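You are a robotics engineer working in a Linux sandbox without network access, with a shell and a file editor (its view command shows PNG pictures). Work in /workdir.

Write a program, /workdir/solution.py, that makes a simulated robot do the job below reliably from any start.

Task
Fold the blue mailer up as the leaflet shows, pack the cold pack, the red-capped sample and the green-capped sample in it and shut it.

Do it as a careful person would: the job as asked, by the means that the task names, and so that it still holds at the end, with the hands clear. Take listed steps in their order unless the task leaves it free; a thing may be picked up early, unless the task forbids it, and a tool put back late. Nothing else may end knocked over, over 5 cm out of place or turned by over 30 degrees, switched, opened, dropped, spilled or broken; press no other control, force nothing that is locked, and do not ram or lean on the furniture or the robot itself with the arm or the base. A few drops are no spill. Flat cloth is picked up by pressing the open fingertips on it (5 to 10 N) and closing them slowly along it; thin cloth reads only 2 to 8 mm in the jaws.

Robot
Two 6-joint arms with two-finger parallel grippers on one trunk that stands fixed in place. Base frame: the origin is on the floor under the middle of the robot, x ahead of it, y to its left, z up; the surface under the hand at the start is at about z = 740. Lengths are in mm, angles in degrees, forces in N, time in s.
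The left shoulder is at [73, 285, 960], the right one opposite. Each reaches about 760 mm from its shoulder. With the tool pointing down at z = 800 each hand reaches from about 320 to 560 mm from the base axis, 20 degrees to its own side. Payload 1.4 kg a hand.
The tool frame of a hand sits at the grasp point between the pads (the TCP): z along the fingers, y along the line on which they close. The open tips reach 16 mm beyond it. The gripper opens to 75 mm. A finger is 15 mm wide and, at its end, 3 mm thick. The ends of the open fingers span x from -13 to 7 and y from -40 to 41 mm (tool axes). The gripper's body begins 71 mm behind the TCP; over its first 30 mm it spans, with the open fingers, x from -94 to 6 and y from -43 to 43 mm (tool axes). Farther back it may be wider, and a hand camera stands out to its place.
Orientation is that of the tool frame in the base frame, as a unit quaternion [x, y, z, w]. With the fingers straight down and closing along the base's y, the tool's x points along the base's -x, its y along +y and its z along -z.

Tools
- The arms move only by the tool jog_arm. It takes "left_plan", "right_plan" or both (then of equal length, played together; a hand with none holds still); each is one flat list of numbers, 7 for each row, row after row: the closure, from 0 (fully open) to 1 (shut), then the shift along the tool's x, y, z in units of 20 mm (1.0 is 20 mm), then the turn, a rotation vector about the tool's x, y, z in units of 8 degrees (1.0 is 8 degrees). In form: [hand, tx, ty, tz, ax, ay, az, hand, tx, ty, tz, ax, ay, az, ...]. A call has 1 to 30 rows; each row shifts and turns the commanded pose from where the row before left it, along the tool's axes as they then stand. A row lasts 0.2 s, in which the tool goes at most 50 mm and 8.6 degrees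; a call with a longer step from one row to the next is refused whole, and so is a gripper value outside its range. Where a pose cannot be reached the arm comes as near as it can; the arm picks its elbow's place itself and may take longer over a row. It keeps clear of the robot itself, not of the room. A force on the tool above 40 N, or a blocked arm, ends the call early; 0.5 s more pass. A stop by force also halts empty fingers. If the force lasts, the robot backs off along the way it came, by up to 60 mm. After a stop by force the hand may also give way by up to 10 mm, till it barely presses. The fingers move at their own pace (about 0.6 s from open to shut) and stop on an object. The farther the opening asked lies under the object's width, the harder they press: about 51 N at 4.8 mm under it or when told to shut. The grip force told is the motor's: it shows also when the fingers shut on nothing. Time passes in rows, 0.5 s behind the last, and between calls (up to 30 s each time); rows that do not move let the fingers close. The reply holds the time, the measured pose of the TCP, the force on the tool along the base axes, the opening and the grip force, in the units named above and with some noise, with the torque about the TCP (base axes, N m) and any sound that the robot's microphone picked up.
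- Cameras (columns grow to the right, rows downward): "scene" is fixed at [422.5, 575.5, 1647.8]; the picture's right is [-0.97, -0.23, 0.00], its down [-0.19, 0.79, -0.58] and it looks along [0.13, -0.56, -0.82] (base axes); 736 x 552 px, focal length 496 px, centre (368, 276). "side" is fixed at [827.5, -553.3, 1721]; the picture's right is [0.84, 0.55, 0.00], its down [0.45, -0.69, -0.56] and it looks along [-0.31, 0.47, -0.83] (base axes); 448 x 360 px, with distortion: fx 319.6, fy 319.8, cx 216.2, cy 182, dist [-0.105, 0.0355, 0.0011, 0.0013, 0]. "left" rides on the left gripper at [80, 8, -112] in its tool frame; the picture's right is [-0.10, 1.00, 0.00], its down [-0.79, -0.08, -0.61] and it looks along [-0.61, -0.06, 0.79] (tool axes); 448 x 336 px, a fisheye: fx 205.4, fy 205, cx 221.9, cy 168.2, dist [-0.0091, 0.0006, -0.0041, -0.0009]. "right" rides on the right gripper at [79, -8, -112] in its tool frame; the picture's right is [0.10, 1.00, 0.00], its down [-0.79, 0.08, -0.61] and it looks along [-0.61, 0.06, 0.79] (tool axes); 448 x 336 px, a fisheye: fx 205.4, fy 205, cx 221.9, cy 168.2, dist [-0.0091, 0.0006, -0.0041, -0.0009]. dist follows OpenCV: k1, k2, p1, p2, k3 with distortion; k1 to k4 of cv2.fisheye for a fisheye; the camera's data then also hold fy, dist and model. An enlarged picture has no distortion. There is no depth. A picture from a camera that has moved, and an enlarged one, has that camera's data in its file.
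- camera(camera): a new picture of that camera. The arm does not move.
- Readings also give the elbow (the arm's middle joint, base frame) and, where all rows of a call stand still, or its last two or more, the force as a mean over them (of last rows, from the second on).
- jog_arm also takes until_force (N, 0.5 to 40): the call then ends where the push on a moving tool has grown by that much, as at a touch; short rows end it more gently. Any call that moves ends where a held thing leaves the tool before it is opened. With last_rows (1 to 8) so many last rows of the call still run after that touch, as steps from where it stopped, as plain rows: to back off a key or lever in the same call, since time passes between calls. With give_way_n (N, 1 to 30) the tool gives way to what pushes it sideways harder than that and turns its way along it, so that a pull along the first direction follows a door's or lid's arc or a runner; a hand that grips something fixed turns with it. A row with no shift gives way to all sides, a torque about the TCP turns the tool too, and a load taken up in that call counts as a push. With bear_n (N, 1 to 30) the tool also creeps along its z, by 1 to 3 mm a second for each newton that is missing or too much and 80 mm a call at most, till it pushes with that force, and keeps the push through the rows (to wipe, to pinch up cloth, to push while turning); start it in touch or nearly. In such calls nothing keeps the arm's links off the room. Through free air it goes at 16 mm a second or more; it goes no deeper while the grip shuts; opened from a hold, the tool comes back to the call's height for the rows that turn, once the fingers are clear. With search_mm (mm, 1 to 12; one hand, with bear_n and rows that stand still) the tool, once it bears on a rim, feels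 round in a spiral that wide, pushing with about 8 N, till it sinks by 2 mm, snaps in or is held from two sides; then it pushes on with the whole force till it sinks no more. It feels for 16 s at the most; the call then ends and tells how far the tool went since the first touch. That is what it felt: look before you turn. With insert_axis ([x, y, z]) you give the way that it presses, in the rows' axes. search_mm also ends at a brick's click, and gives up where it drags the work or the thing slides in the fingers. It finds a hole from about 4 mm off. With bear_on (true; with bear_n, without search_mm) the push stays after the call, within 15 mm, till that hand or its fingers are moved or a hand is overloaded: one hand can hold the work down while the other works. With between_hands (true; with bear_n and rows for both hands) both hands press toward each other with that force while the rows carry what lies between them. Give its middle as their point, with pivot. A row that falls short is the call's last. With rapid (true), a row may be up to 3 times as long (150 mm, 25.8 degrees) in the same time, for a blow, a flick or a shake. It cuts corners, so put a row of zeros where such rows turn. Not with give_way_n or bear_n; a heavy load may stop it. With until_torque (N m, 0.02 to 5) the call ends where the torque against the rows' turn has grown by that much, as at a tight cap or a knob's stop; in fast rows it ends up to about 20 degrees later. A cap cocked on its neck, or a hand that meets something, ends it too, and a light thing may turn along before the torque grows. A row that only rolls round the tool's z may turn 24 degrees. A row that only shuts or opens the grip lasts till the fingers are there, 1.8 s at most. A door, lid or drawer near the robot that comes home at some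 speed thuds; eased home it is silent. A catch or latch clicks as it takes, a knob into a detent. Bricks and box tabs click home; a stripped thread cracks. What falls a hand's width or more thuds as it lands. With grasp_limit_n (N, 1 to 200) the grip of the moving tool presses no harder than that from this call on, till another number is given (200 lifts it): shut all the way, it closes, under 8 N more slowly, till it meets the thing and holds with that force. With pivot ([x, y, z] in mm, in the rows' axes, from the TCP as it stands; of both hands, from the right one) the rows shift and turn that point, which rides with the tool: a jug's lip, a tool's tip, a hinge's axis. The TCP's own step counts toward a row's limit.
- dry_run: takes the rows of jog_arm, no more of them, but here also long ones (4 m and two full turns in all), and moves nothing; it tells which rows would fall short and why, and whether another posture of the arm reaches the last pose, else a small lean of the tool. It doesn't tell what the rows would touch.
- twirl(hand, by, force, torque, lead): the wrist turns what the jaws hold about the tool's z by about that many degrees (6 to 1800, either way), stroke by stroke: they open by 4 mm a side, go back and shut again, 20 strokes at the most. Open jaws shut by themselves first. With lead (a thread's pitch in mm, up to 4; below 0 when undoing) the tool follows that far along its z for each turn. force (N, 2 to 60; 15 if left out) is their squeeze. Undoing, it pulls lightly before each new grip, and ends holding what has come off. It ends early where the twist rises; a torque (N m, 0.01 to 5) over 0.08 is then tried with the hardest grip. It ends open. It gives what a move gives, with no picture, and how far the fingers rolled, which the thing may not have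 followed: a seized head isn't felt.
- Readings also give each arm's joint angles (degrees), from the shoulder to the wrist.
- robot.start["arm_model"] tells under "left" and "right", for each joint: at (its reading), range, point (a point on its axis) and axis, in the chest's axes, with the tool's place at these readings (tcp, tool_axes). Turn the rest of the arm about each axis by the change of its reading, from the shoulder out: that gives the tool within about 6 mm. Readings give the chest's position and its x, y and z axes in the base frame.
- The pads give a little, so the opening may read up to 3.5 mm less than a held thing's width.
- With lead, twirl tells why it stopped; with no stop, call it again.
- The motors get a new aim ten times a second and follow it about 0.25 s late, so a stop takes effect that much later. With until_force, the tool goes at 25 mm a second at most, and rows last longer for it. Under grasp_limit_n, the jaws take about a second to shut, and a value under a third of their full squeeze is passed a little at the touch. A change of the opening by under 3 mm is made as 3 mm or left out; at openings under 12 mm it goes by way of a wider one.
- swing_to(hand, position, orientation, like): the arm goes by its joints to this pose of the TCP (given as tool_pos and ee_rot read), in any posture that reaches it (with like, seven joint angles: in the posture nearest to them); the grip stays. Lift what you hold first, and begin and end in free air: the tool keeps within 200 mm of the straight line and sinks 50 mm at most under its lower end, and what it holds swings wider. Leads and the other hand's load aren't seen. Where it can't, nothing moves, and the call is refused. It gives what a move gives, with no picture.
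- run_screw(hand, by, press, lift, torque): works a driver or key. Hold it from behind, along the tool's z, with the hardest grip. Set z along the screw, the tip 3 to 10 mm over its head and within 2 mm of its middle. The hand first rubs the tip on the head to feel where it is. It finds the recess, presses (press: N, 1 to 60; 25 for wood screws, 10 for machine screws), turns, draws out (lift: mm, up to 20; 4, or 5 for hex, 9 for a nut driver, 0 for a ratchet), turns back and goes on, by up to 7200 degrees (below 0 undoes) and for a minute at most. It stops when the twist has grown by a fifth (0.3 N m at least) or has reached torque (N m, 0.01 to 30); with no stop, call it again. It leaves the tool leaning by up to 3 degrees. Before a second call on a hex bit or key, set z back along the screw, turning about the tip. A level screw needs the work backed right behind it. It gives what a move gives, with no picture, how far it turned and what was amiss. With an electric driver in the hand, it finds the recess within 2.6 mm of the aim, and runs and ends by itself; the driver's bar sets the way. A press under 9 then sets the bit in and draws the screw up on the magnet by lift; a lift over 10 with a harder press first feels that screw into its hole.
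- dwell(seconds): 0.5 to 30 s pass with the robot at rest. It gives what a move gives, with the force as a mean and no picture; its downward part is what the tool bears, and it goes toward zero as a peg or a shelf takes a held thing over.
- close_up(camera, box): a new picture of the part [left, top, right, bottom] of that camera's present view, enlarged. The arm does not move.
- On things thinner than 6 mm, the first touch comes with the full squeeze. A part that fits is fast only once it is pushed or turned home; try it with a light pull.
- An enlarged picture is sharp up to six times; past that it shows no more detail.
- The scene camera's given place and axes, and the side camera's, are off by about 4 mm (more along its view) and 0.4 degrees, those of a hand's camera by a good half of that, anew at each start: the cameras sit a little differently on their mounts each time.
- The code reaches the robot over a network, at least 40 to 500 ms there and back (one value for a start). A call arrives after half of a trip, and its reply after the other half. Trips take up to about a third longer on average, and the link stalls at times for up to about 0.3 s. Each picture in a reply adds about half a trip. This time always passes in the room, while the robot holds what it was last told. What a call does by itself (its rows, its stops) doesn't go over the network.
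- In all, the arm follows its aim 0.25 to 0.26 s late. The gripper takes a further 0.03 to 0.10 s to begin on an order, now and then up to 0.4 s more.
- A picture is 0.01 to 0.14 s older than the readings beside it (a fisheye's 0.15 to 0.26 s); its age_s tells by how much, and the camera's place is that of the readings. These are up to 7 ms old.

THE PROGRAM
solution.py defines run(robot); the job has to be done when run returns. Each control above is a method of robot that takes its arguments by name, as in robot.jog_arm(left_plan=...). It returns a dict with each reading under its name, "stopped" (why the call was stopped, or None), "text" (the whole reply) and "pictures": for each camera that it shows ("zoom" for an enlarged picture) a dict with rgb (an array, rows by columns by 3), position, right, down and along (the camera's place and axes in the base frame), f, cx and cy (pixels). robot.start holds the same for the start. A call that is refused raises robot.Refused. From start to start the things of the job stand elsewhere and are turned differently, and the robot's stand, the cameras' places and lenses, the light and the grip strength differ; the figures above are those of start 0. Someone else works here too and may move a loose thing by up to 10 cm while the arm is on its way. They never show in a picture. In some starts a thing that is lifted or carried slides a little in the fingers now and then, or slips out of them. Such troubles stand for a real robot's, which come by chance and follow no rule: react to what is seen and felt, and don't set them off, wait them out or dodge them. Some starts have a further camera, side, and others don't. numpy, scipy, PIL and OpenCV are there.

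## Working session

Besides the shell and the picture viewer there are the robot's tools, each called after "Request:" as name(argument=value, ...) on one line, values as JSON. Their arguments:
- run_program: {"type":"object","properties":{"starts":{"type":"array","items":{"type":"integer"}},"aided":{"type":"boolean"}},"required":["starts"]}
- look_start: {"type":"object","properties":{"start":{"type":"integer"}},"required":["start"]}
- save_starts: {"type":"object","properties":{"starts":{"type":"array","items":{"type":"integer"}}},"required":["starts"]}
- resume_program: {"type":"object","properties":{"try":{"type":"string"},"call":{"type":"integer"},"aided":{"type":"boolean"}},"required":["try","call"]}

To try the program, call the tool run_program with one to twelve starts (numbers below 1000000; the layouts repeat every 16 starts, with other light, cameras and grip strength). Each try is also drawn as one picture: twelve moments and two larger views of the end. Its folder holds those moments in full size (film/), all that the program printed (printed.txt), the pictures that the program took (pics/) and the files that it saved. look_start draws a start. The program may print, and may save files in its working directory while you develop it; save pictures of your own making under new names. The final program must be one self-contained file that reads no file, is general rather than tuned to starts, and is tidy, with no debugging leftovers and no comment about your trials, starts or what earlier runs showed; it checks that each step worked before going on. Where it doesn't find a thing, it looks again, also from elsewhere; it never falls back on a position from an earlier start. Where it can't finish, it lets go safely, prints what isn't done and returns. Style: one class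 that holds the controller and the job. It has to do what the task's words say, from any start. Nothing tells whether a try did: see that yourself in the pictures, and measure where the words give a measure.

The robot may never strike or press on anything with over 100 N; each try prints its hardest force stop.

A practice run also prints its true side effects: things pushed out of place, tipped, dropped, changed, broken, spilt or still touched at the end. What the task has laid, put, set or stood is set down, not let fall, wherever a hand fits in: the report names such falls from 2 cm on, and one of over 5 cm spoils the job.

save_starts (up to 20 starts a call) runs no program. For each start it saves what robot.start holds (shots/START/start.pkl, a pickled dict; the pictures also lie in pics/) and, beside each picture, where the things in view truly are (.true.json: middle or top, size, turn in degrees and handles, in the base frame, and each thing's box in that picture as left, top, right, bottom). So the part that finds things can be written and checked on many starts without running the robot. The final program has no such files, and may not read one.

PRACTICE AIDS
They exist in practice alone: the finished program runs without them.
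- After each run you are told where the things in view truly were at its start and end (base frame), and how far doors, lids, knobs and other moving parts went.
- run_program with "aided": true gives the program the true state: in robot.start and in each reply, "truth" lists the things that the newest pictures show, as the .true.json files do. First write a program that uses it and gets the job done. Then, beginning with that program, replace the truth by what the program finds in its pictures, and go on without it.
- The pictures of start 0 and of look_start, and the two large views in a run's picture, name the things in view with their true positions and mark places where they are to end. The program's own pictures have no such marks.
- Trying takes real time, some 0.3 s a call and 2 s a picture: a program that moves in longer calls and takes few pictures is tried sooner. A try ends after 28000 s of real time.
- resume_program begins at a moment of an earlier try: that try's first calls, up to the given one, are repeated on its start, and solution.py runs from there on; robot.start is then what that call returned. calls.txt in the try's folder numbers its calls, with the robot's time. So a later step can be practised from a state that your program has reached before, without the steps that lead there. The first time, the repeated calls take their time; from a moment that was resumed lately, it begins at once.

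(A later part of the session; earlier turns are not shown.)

```bash
cd /workdir; ls; wc -l *.py
```

```text
__pycache__
calls.sh
core.py
ctl.py
e1.py
fing.py
fitfk.py
geo.py
geo0.py
id1.py
id2.py
id3.py
id4.py
id5.py
id6.py
ik1.py
job.py
kin.py
last.sh
lib0.py
log.txt
mont.py
pics
rect.py
runs
shots
solution.py
start0
t1.py
t2.py
t3.py
t4.py
t5.py
t6.py
t7.py
t8.py
t9.py
vis0.py
  141 core.py
  159 ctl.py
   11 e1.py
   26 fing.py
   15 fitfk.py
   41 geo.py
   16 geo0.py
   21 id1.py
   10 id2.py
   14 id3.py
   36 id4.py
   18 id5.py
   14 id6.py
   14 ik1.py
  249 job.py
   36 kin.py
   62 lib0.py
   15 mont.py
   21 rect.py
    7 solution.py
    7 t1.py
   19 t2.py
   12 t3.py
   13 t4.py
   13 t5.py
   16 t6.py
    4 t7.py
   14 t8.py
    8 t9.py
   55 vis0.py
 1087 total
Fingers thicken OUTWARD (23 at base); racks cross the middle. In-box hand centre |y|<=38. Wings go down at y=+-71..88 -> keep items within |y|<=62: 2+1 stack. Tuck window 104..113.6 (stop = wings' front edges). Box+items only ~2.2N: every lid op needs holder or self-balanced force. Side posture roll=-90 (camera down, blade up) has good reach at rise 30-45.
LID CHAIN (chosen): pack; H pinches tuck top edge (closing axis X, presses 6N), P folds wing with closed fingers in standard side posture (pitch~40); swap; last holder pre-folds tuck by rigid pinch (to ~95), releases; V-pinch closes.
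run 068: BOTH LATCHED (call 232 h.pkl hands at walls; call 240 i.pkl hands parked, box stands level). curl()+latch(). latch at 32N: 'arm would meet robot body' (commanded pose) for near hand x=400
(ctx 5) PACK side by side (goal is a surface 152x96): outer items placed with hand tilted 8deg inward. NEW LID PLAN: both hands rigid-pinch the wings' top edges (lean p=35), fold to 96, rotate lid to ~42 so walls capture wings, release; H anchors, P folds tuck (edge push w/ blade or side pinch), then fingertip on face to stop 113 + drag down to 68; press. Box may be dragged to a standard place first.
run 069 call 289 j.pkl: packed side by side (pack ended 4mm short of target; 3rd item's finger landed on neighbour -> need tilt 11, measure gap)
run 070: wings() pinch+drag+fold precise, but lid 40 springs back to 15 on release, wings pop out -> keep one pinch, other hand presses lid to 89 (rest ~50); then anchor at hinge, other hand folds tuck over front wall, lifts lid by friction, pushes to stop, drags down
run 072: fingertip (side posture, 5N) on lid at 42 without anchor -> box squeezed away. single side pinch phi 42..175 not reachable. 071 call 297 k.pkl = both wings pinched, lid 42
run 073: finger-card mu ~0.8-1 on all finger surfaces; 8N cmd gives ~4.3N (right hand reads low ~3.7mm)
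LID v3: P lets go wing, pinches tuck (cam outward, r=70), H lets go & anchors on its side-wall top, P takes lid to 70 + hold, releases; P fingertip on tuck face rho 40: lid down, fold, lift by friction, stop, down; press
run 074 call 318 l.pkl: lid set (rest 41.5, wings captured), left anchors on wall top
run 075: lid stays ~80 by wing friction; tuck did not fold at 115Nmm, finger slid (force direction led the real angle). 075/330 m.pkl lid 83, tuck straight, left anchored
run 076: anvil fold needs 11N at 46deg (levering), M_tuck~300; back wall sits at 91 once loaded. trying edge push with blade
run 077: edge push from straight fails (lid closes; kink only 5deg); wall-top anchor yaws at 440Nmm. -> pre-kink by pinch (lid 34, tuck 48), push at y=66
```

```bash
cd /workdir; cat core.py; cat ctl.py
```

```text
import cv2
import numpy as np
from scipy.optimize import least_squares
from scipy.spatial.transform import Rotation

HANDS = ("left", "right")
SIDE = {"left": 1, "right": -1}
TABLE = 740.0


def vec(*a):
    return np.array(a, float)


def turn(v):
    """Rotation matrix of a rotation vector in radians."""
    return cv2.Rodrigues(np.asarray(v, float))[0]


def log_turn(R):
    return Rotation.from_matrix(R).as_rotvec()


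def about(axis, degrees):
    """Rotation (or a stack of them) about a coordinate axis."""
    a = np.radians(degrees)
    c, s = np.cos(a), np.sin(a)
    i, j = (axis + 1) % 3, (axis + 2) % 3
    R = np.zeros(np.shape(a) + (3, 3))
    R[..., axis, axis] = 1
    R[..., i, i] = R[..., j, j] = c
    R[..., j, i], R[..., i, j] = s, -s
    return R


def rx(a):
    return about(0, a)


def ry(a):
    return about(1, a)


def rz(a):
    return about(2, a)


def apply(R, v):
    return (R @ np.asarray(v, float)[..., None])[..., 0]


DOWN = np.diag([-1.0, 1.0, -1.0])

# Arm: joint axes and links with the upper arm upright and the forearm and the tool pointing ahead.
AXES = (2, 1, 1, 1, 2, 0)
LINKS = vec([20, 0, 41], [0, 0, 264], [245, 0, 60], [74, 0, 0], [35.3, 0, 0], [131, 0, -44])
FLANGE = vec([0, 0, 1], [0, 1, 0], [-1, 0, 0])
LOW, HIGH = vec(-148, -88, -88, -88, -88, -118), vec(148, 118, 85, 88, 88, 118)


def forward(hand, q, joints=False):
    """Nominal tool pose at the joint angles q (degrees; may be a stack)."""
    p, R, places = vec(60, 300 * SIDE[hand], 919), np.eye(3), []
    for i in range(6):
        R = R @ about(AXES[i], q[..., i])
        p = p + R @ LINKS[i]
        places.append(p)
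    return (p, R @ FLANGE, places) if joints else (p, R @ FLANGE)


def inverse(hand, p, R):
    """Nominal joint angles of a tool pose (may be a stack), and by how many degrees they keep within reach."""
    w = p - apply(R, (44, 0, 166.3)) - (60, 300 * SIDE[hand], 960)
    yaw = np.degrees(np.arctan2(w[..., 1], w[..., 0]))
    M = rz(-yaw) @ R @ FLANGE.T
    pitch = np.arctan2(-M[..., 2, 0], M[..., 0, 0])
    pitch = np.where(pitch < -2, pitch + 2 * np.pi, pitch)
    sway = np.degrees(np.arcsin(np.clip(M[..., 1, 0], -1, 1)))
    roll = np.degrees(np.arctan2(-M[..., 1, 2], M[..., 1, 1]))
    out, up = np.hypot(w[..., 0], w[..., 1]) - 20 - 74 * np.cos(pitch), w[..., 2] + 74 * np.sin(pitch)
    fore = np.hypot(245, 60)
    c = (out ** 2 + up ** 2 - 264 ** 2 - fore ** 2) / (2 * 264 * fore)
    bend = np.arccos(np.clip(c, -1, 1))
    shoulder = np.degrees(np.arctan2(out, up) - np.arctan2(fore * np.sin(bend), 264 + fore * np.cos(bend)))
    elbow = np.degrees(bend - np.arctan2(245, 60))
    q = np.stack([yaw, shoulder, elbow, np.degrees(pitch) - shoulder - elbow, sway, roll], -1)
    room = np.minimum(np.minimum(q - LOW, HIGH - q).min(-1), np.where(c < 1, np.degrees(bend) - 12, -12 - 500 * (c - 1)))
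    return q, room


GAIN = vec(80, 80, 80, 10, 10, 10) * 1000 * np.pi / 180


def levers(hand, q, point):
    """Torque at each joint (N mm) for each unit of force and torque at a point of the tool."""
    p, R, places, axes = vec(60, 300 * SIDE[hand], 919), np.eye(3), [], []
    for i in range(6):
        R = R @ about(AXES[i], q[..., i])
        places.append(p + 0 * R[..., 0])
        axes.append(R[..., AXES[i]])
        p = p + R @ LINKS[i]
    p = p + apply(R @ FLANGE, point)
    return np.stack([np.concatenate([np.cross(a, p - o), a], -1) for a, o in zip(axes, places)], -2)


def side_tool(s, rise, yaw=0, roll=0, pitch=0):
    """A tool that comes from side s at this rise; yaw swings it away from the robot, roll turns its back down, pitch points it ahead."""
    return rz(-s * yaw) @ ry(-pitch) @ rx(-s * (90 - rise)) @ rz(s * roll) @ DOWN


def extent(R, n):
    """How far the shut fingertips stand out from their middle along n."""
    return 5.75 * abs(R[:, 0] @ n) + 2 * abs(R[:, 1] @ n)


UP = vec(0, 0, 1)
# The blank: each panel's parent, its crease (a point and the axis) and its outline, as it lies flat.
PANELS = {"floor": (None, None, None, [(-61.5, -98.3), (61.5, -98.3), (61.5, 98.3), (-61.5, 98.3)]),
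          "front": ("floor", (-61.5, 0), (0, 1), [(-61.5, 95.6), (-134.4, 95.6), (-134.4, 11), (-126.6, 7.8), (-123.4, 0), (-126.6, -7.8), (-134.4, -11), (-134.4, -95.6), (-61.5, -95.6)]),
          "back": ("floor", (61.5, 0), (0, -1), [(61.5, -95.6), (134.5, -95.6), (134.5, 95.6), (61.5, 95.6)]),
          "lid": ("back", (134.5, 0), (0, -1), [(134.5, -88), (255.5, -88), (255.5, 88), (134.5, 88)]),
          "tuck": ("lid", (255.5, 0), (0, -1), [(255.5, -83.6), (300, -83.6), (316, -77), (322.4, -61), (322.4, 61), (316, 77), (300, 83.6), (255.5, 83.6)])}
for _s in (1, -1):
    for _name, _parent, _y, _edge in (
            ("front ear", "front", 95, [(-65, 95), (-69, 152.4), (-116, 152.4), (-130.4, 127.6), (-132.8, 95)]),
            ("back ear", "back", 95, [(132.8, 95), (130.4, 127.6), (116, 152.4), (69, 152.4), (65, 95)]),
            ("wing", "lid", 88, [(248.8, 88), (226.8, 152.4), (189.6, 152.4), (167, 135.6), (151, 119.6), (142, 105.6), (138.4, 88)]),
            ("outer", "floor", 98.3, [(62.8, 98.3), (62.8, 171.3), (-62.8, 171.3), (-62.8, 98.3)]),
            ("top", ("outer", _s), 171.3, [(60, 171.3), (60, 178), (-60, 178), (-60, 171.3)]),
            ("inner", ("top", _s), 178, [(59, 178), (56, 250), (-56, 250), (-59, 178)])):
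        PANELS[_name, _s] = (_parent, (0, _y * _s), (_s, 0), [(x, y * _s) for x, y in _edge[::_s]])


def lie(panel, folds):
    """Rotation and shift that take a panel's middle plane from the flat blank to its place in the box frame."""
    parent, point, axis, _ = PANELS[panel]
    if parent is None:
        return np.eye(3), vec(0, 0, 1.5)
    R, t = lie(parent, folds)
    Q, o = turn(vec(*axis, 0) * np.radians(folds.get(panel, 0))), vec(*point, 0)
    return R @ Q, t + R @ (o - Q @ o)
from core import *
import vis0, pickle, os, sys, re
from PIL import Image
np.set_printoptions(precision=1, suppress=True, linewidth=200)
TIP = vec(0, 0, 16)
class Trouble(Exception): pass
def frame(cam): return np.array([cam['right'],cam['down'],cam['along']]).T
def tool(z,x=(-1,0,0),y=None):
    z=vec(*z);z/=np.linalg.norm(z)
    if y is not None: x=np.cross(y,z)
    x=vec(*x);x=x-z*(x@z);x/=np.linalg.norm(x)
    return np.array([x,np.cross(z,x),z]).T
def sag(hand,q):
    p,R,pl=forward(hand,q,True)
    g=np.zeros(q.shape); c=p+apply(R,(-40,0,-90)); yaw=rz(q[...,0])
    ax=yaw[...,:,1]
    g[...,3]=np.sum(np.cross(c-pl[2],(0,0,-1))*ax,-1)/150
    g[...,4]=np.sum(np.cross(c-pl[3],(0,0,-1))*(yaw@ry(q[...,1:4].sum(-1)))[...,:,2],-1)/150
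    return g
class Control:
    def __init__(s,robot):
        s.robot=robot; s.now=robot.start
        s.cal={h:np.zeros(22) for h in HANDS}
        s.friction={h:vec(.22,.9,.55,.5,.5,.45) for h in HANDS}; s.bias={h:np.zeros(6) for h in HANDS}
        s.want={};s.slip={};s.aim={};s.gap={};s.goal={};s.push={}
        if 'left_tool_pos' in s.now:
          for h in HANDS: s.resync(h); s.gap[h]=75.
    def reading(s,h): return vec(*s.now[h+'_tool_pos']),Rotation.from_quat(s.now[h+'_ee_rot']).as_matrix()
    def angles(s,h): return inverse(h,*s.reading(h))[0]
    def resync(s,h):
        s.push[h]=np.zeros(6); s.aim[h]=s.reading(h); s.want[h]=s.angles(h); s.slip[h]=np.zeros(6); s.goal[h]=s.model(h,s.want[h],s.slip[h])
    def model(s,h,q,slip,x=None):
        x=s.cal[h] if x is None else x
        p,R=forward(h,q+x[:6]+x[18]*sag(h,q)-slip*x[[19,20,20,21,21,21]]); Q=turn(np.radians(x[9:12])); o=vec(400,0,TABLE)
        R=Q@R
        return apply(Q,p-o)+o+x[6:9]+apply(R,TIP),R
    def pose(s,h): return s.model(h,s.angles(h),s.slip[h])
    def solve(s,h,p,R):
        x=s.cal[h]; Q=turn(np.radians(x[9:12])); o=vec(400,0,TABLE)
        q,_=inverse(h,apply(Q.T,p-apply(R,TIP)-o-x[6:9])+o,Q.T@R)
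        q=q-x[:6]-x[18]*sag(h,q)
        return q,np.minimum(_+8,inverse(h,*forward(h,q))[1])
    def swing(s,h,p,R):
        q,room=s.solve(h,p,R); a,B=forward(h,q)
        s.now=s.robot.swing_to(hand=h,position=a.tolist(),orientation=Rotation.from_matrix(B).as_quat().tolist())
        s.push[h]=np.zeros(6); s.aim[h]=(a,B); s.want[h]=q; s.slip[h]=np.clip((q-s.angles(h))/s.friction[h],-1,1); s.goal[h]=(p,R)
    def state(s,h): return (*s.goal[h],s.gap[h],s.push[h])
    def rows(s,speed,last,paths):
        dense={h:[] for h in paths}
        for k in range(max(map(len,paths.values()))):
            nxt={h:v[min(k,len(v)-1)] for h,v in paths.items()}
            w={h:log_turn(last[h][1].T@nxt[h][1]) for h in paths}
            n=max(1,*(int(np.ceil(max(np.linalg.norm(nxt[h][0]-last[h][0])/(speed*.2),np.linalg.norm(nxt[h][3][:3]-last[h][3][:3])/2.5,np.degrees(np.linalg.norm(w[h]))/min(6,speed/5))-1e-6)) for h in paths))
            for h in paths:
                a,b=last[h],nxt[h]
                dense[h]+=[(a[0]+(b[0]-a[0])*t,a[1]@turn(w[h]*t),a[2]+(b[2]-a[2])*t,a[3]+(b[3]-a[3])*t) for t in np.arange(1,n+1)/n]
            last=nxt
        return dense
    def move(s,speed=150,grip=None,tries=2,**paths):
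        "paths: per hand a list of (tip, R, gap, wrench)"
        for h in HANDS: s.push[h]=np.r_[s.push[h],np.zeros(6)][:6]
        paths={h:[(*k[:3],np.r_[k[3] if len(k)>3 else [],np.zeros(6)][:6]) for k in v] for h,v in paths.items()}
        dense=s.rows(speed,{h:s.state(h) for h in paths},paths)
        plans={};states={}
        for h,v in dense.items():
            q,room=s.solve(h,np.array([k[0] for k in v]),np.array([k[1] for k in v]))
            if room.min()<1: raise Trouble(f'{h} hand out of reach {room.min():.0f} {v[room.argmin()][0]} {q[room.argmin()]}')
            q=q+apply(levers(h,q,TIP),np.array([k[3] for k in v]))/GAIN
            want,slip,(p,R)=s.want[h],s.slip[h],s.aim[h]; plans[h]=[]; states[h]=[]
            for qk,k in zip(q,v):
                slip=np.clip(slip+(qk-want)/.15,-1,1); want=qk
                a,B=forward(h,np.clip(qk+slip*(s.friction[h]+s.cal[h][[19,20,20,21,21,21]])+s.bias[h],LOW,HIGH))
                d=R.T@(a-p); w=log_turn(R.T@B)
                d*=min(1,49/(np.linalg.norm(d)+1e-9)); w*=min(1,np.radians(8.5)/(np.linalg.norm(w)+1e-9))
                plans[h].append([1-k[2]/75,*(d/20),*(np.degrees(w)/8)]); p,R=p+R@d,R@turn(w)
                states[h].append((want,slip,(p,R),k))
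        s.audit(states)
        n=len(plans[h]); size=int(np.ceil(n/np.ceil(n/30)))
        for i in range(0,n,size):
            s.now=s.robot.jog_arm(**{h+'_plan':[float(x) for r in v[i:i+size] for x in r] for h,v in plans.items()},**({'grasp_limit_n':grip} if grip else {}))
            s.heard()
            if s.now['stopped']:
                row=re.search(r'row (\d+)',s.now['stopped']); at=min(n-1,i+(int(row[1])-1 if row else 0))
                rest={h:dense[h][at:] if h in dense else [s.state(h)] for h in HANDS}
                for h in HANDS: s.resync(h); s.gap[h]=rest[h][0][2]
                if not tries: raise Trouble('stopped: '+s.now['stopped'])
                return s.move(speed,grip,tries-1,**rest)
            for h in plans:
                s.want[h],s.slip[h],s.aim[h],k=states[h][min(i+size,n)-1]; s.goal[h]=k[:2]; s.gap[h]=k[2]; s.push[h]=k[3]
    def fit_arm(s,h,q,slip,pos,Rc,mp,mR):
        def res(x):
            p,R=s.model(h,q,slip,x); Rt=Rc@(turn(np.radians(x[15:18]))@mR).T; pt=pos+apply(Rt,TIP-mp-x[12:15])
            return np.r_[((pt-p)/.6).ravel(),(np.degrees(log_turn(Rt@R.transpose(0,2,1)))/.15).ravel(),(x-x0)/sd]
        x0=np.r_[np.zeros(18),.6,.18,.05,.08]; sd=np.r_[[3]*6,[6]*3,[1]*3,[4]*3,[.3]*3,.4,.06,.04,.04]
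        r=least_squares(res,x0,loss='soft_l1',f_scale=2); s.cal[h]=r.x
        return r.fun[:len(q)*3].reshape(-1,3).std(0)*.6
SH={'right front ear':'rfe','left front ear':'lfe','right back ear':'rbe','left back ear':'lbe','front wall':'F','back wall':'B','left outer wall':'lo','right outer wall':'ro','left wall top':'lt','right wall top':'rt','left inner wall':'li','right inner wall':'ri','lid':'lid','tuck flap':'tuck','left lid wing':'lw','right lid wing':'rw'}
class Dev(Control):
    def __init__(s,robot,load=None):
        super().__init__(robot); s.n=0; s.log=open('log.txt','w')
        s.cams=dict(robot.start['pictures'])
        if load: s.__dict__.update(pickle.load(open(load,'rb')))
        else: s.box()
    def save(s,name):
        pickle.dump({k:v for k,v in s.__dict__.items() if k not in('robot','log','n')},open(name+'.pkl','wb')); print('saved',name,'t',s.now['time_s'])
    folds={}; shown={}
    def heard(s):
        if s.now['stopped']: print('STOP',[(h,s.now[h+'_force'],s.now[h+'_ft_torque'],s.angles(h),s.B.T@(s.pose(h)[0]-s.c)) for h in HANDS],file=s.log,flush=True)
        for l in s.now['text'].split('\n'):
            if l.strip() and not l.startswith(('time_s','left_','right_','chest','left joints allow','right joints allow','truth')): print('  >>',s.now['time_s'],l[:250],file=s.log,flush=True)
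    def audit(s,states):
        import geo
        real=cmd=(999,''); n=len(next(iter(states.values())))
        for i in sorted({*range(0,n,3),n-1}):
            st={h:states[h][i][2:] if h in states else (s.aim[h],(*s.goal[h],s.gap[h])) for h in HANDS}
            real=min(real,geo.between(*[geo.cloud(h,*k[:3],s.solve(h,*k[:2])[0]) for h,(a,k) in st.items()]))
            cmd=min(cmd,geo.between(*[geo.cloud(h,a[0]+a[1]@TIP,a[1],k[2],inverse(h,*a)[0]) for h,(a,k) in st.items()]))
        if min(real,cmd)[0]<40: print(f'  hands {real[0]:.0f} {real[1]} cmd {cmd[0]:.0f} {cmd[1]}',file=s.log,flush=True)
        if real[0]<2: raise Trouble('hands would meet '+real[1])
    def things(s): return {x['name']:x for x in s.now.get('truth',[])}
    def box(s):
        m=s.things().get('blue mailer')
        if not m: return
        t=s.things(); P=[(0,0)]; Q=[m['centre'][:2]]
        for k,p in (('front wall',(-61.5,0)),('back wall',(61.5,0)),('left outer wall',(0,98.3)),('right outer wall',(0,-98.3))):
            if 'blue mailer '+k in t: P.append(p); Q.append(t['blue mailer '+k]['pivot'][:2])
        P,Q=np.array(P)@(1,1j),np.array(Q)@(1,1j); w=((Q-Q.mean())*(P-P.mean()).conj()).sum()+3000*np.exp(1j*np.radians(m['yaw']+90)); w/=abs(w); c=Q.mean()-w*P.mean()
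        s.c=vec(c.real,c.imag,740); s.B=rz(np.degrees(np.angle(w)))
    def K(s,p,R,gap=0,finger=0,F=(0,0,0),T=(0,0,0)):
        R=s.B@R; return s.c+s.B@vec(*p)-R[:,1]*finger*gap/2,R,gap,np.r_[s.B@vec(*F),s.B@vec(*T)]
    def force(s,h):
        q=s.angles(h); w=1/(s.friction[h]*GAIN); return np.linalg.lstsq(levers(h,q,TIP)[:,:3]*w[:,None],(inverse(h,*s.aim[h])[0]-q)*GAIN*w,rcond=None)[0]
    def say(s,tag='',hands=HANDS):
        t=s.things(); m=t.get('blue mailer',{}); o=f"{s.now['time_s']:.0f} {tag}"
        for h in hands:
            p,R=s.pose(h); o+=f" {h[0]}{s.B.T@(p-s.c)} e{p-s.goal[h][0]} F{s.force(h)}"
        o+=' '+' '.join(f"{v}={t['blue mailer '+k]['now']:.0f}" for k,v in SH.items() if 'blue mailer '+k in t and abs(t['blue mailer '+k]['now']-s.shown.get(k,0))>1.5)
        s.shown={**s.shown,**{k:t['blue mailer '+k]['now'] for k in SH if 'blue mailer '+k in t and abs(t['blue mailer '+k]['now']-s.shown.get(k,0))>1.5}}
        if m: o+=f" box{np.array(m['centre']).astype(int)} {m['yaw']+90:.0f} t{m.get('tilt')}"
        print(o,file=s.log,flush=True)
    def cu(s,n,P=(0,0,30),w=200,c='scene'):
        cam=s.cams[c]; P=s.c+s.B@vec(*P); u,v=vis0.project(cam,P); w=w*cam['f']/((P-cam['position'])@cam['along'])
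        H,Wd=cam['rgb'].shape[:2]
        r=s.robot.close_up(camera=c,box=[max(0,int(u-w)),max(0,int(v-w*.75)),min(Wd,int(u+w)),min(H,int(v+w*.75))])
        s.n+=1; Image.fromarray(r['pictures']['zoom']['rgb']).save(f'v{s.n:02d}_{n}.png')
    def snap(s,n,c):
        r=s.robot.camera(camera=c); s.n+=1; Image.fromarray(r['pictures'][c]['rgb']).save(f'v{s.n:02d}_{n}.png')
    def oldcal(s,run):
        st,log=pickle.load(open(f'/workdir/runs/{run}.pkl','rb'))
        for h in HANDS:
            D=[]
            for e in log:
                if 'fit' not in e or e['h']!=h: continue
                r=e['r'];p=np.array(r[h+'_tool_pos']);R=Rotation.from_quat(r[h+'_ee_rot']).as_matrix()
                q=inverse(h,p,R)[0]; qc=inverse(h,*e['cmd'])[0]; c=e['pic']
                D.append((q,np.clip((qc-q)/s.friction[h],-1,1),e['fit'][0],e['fit'][1],R.T@(c['position']-p),R.T@frame(c)))
            q,sl,pos,Rc,mp,mR=map(np.array,zip(*D))
            print(h,s.fit_arm(h,q,sl,pos,Rc,mp.mean(0),Rotation.from_matrix(mR).mean().as_matrix()),s.cal[h].round(2).tolist(),file=s.log)
            s.resync(h)
```

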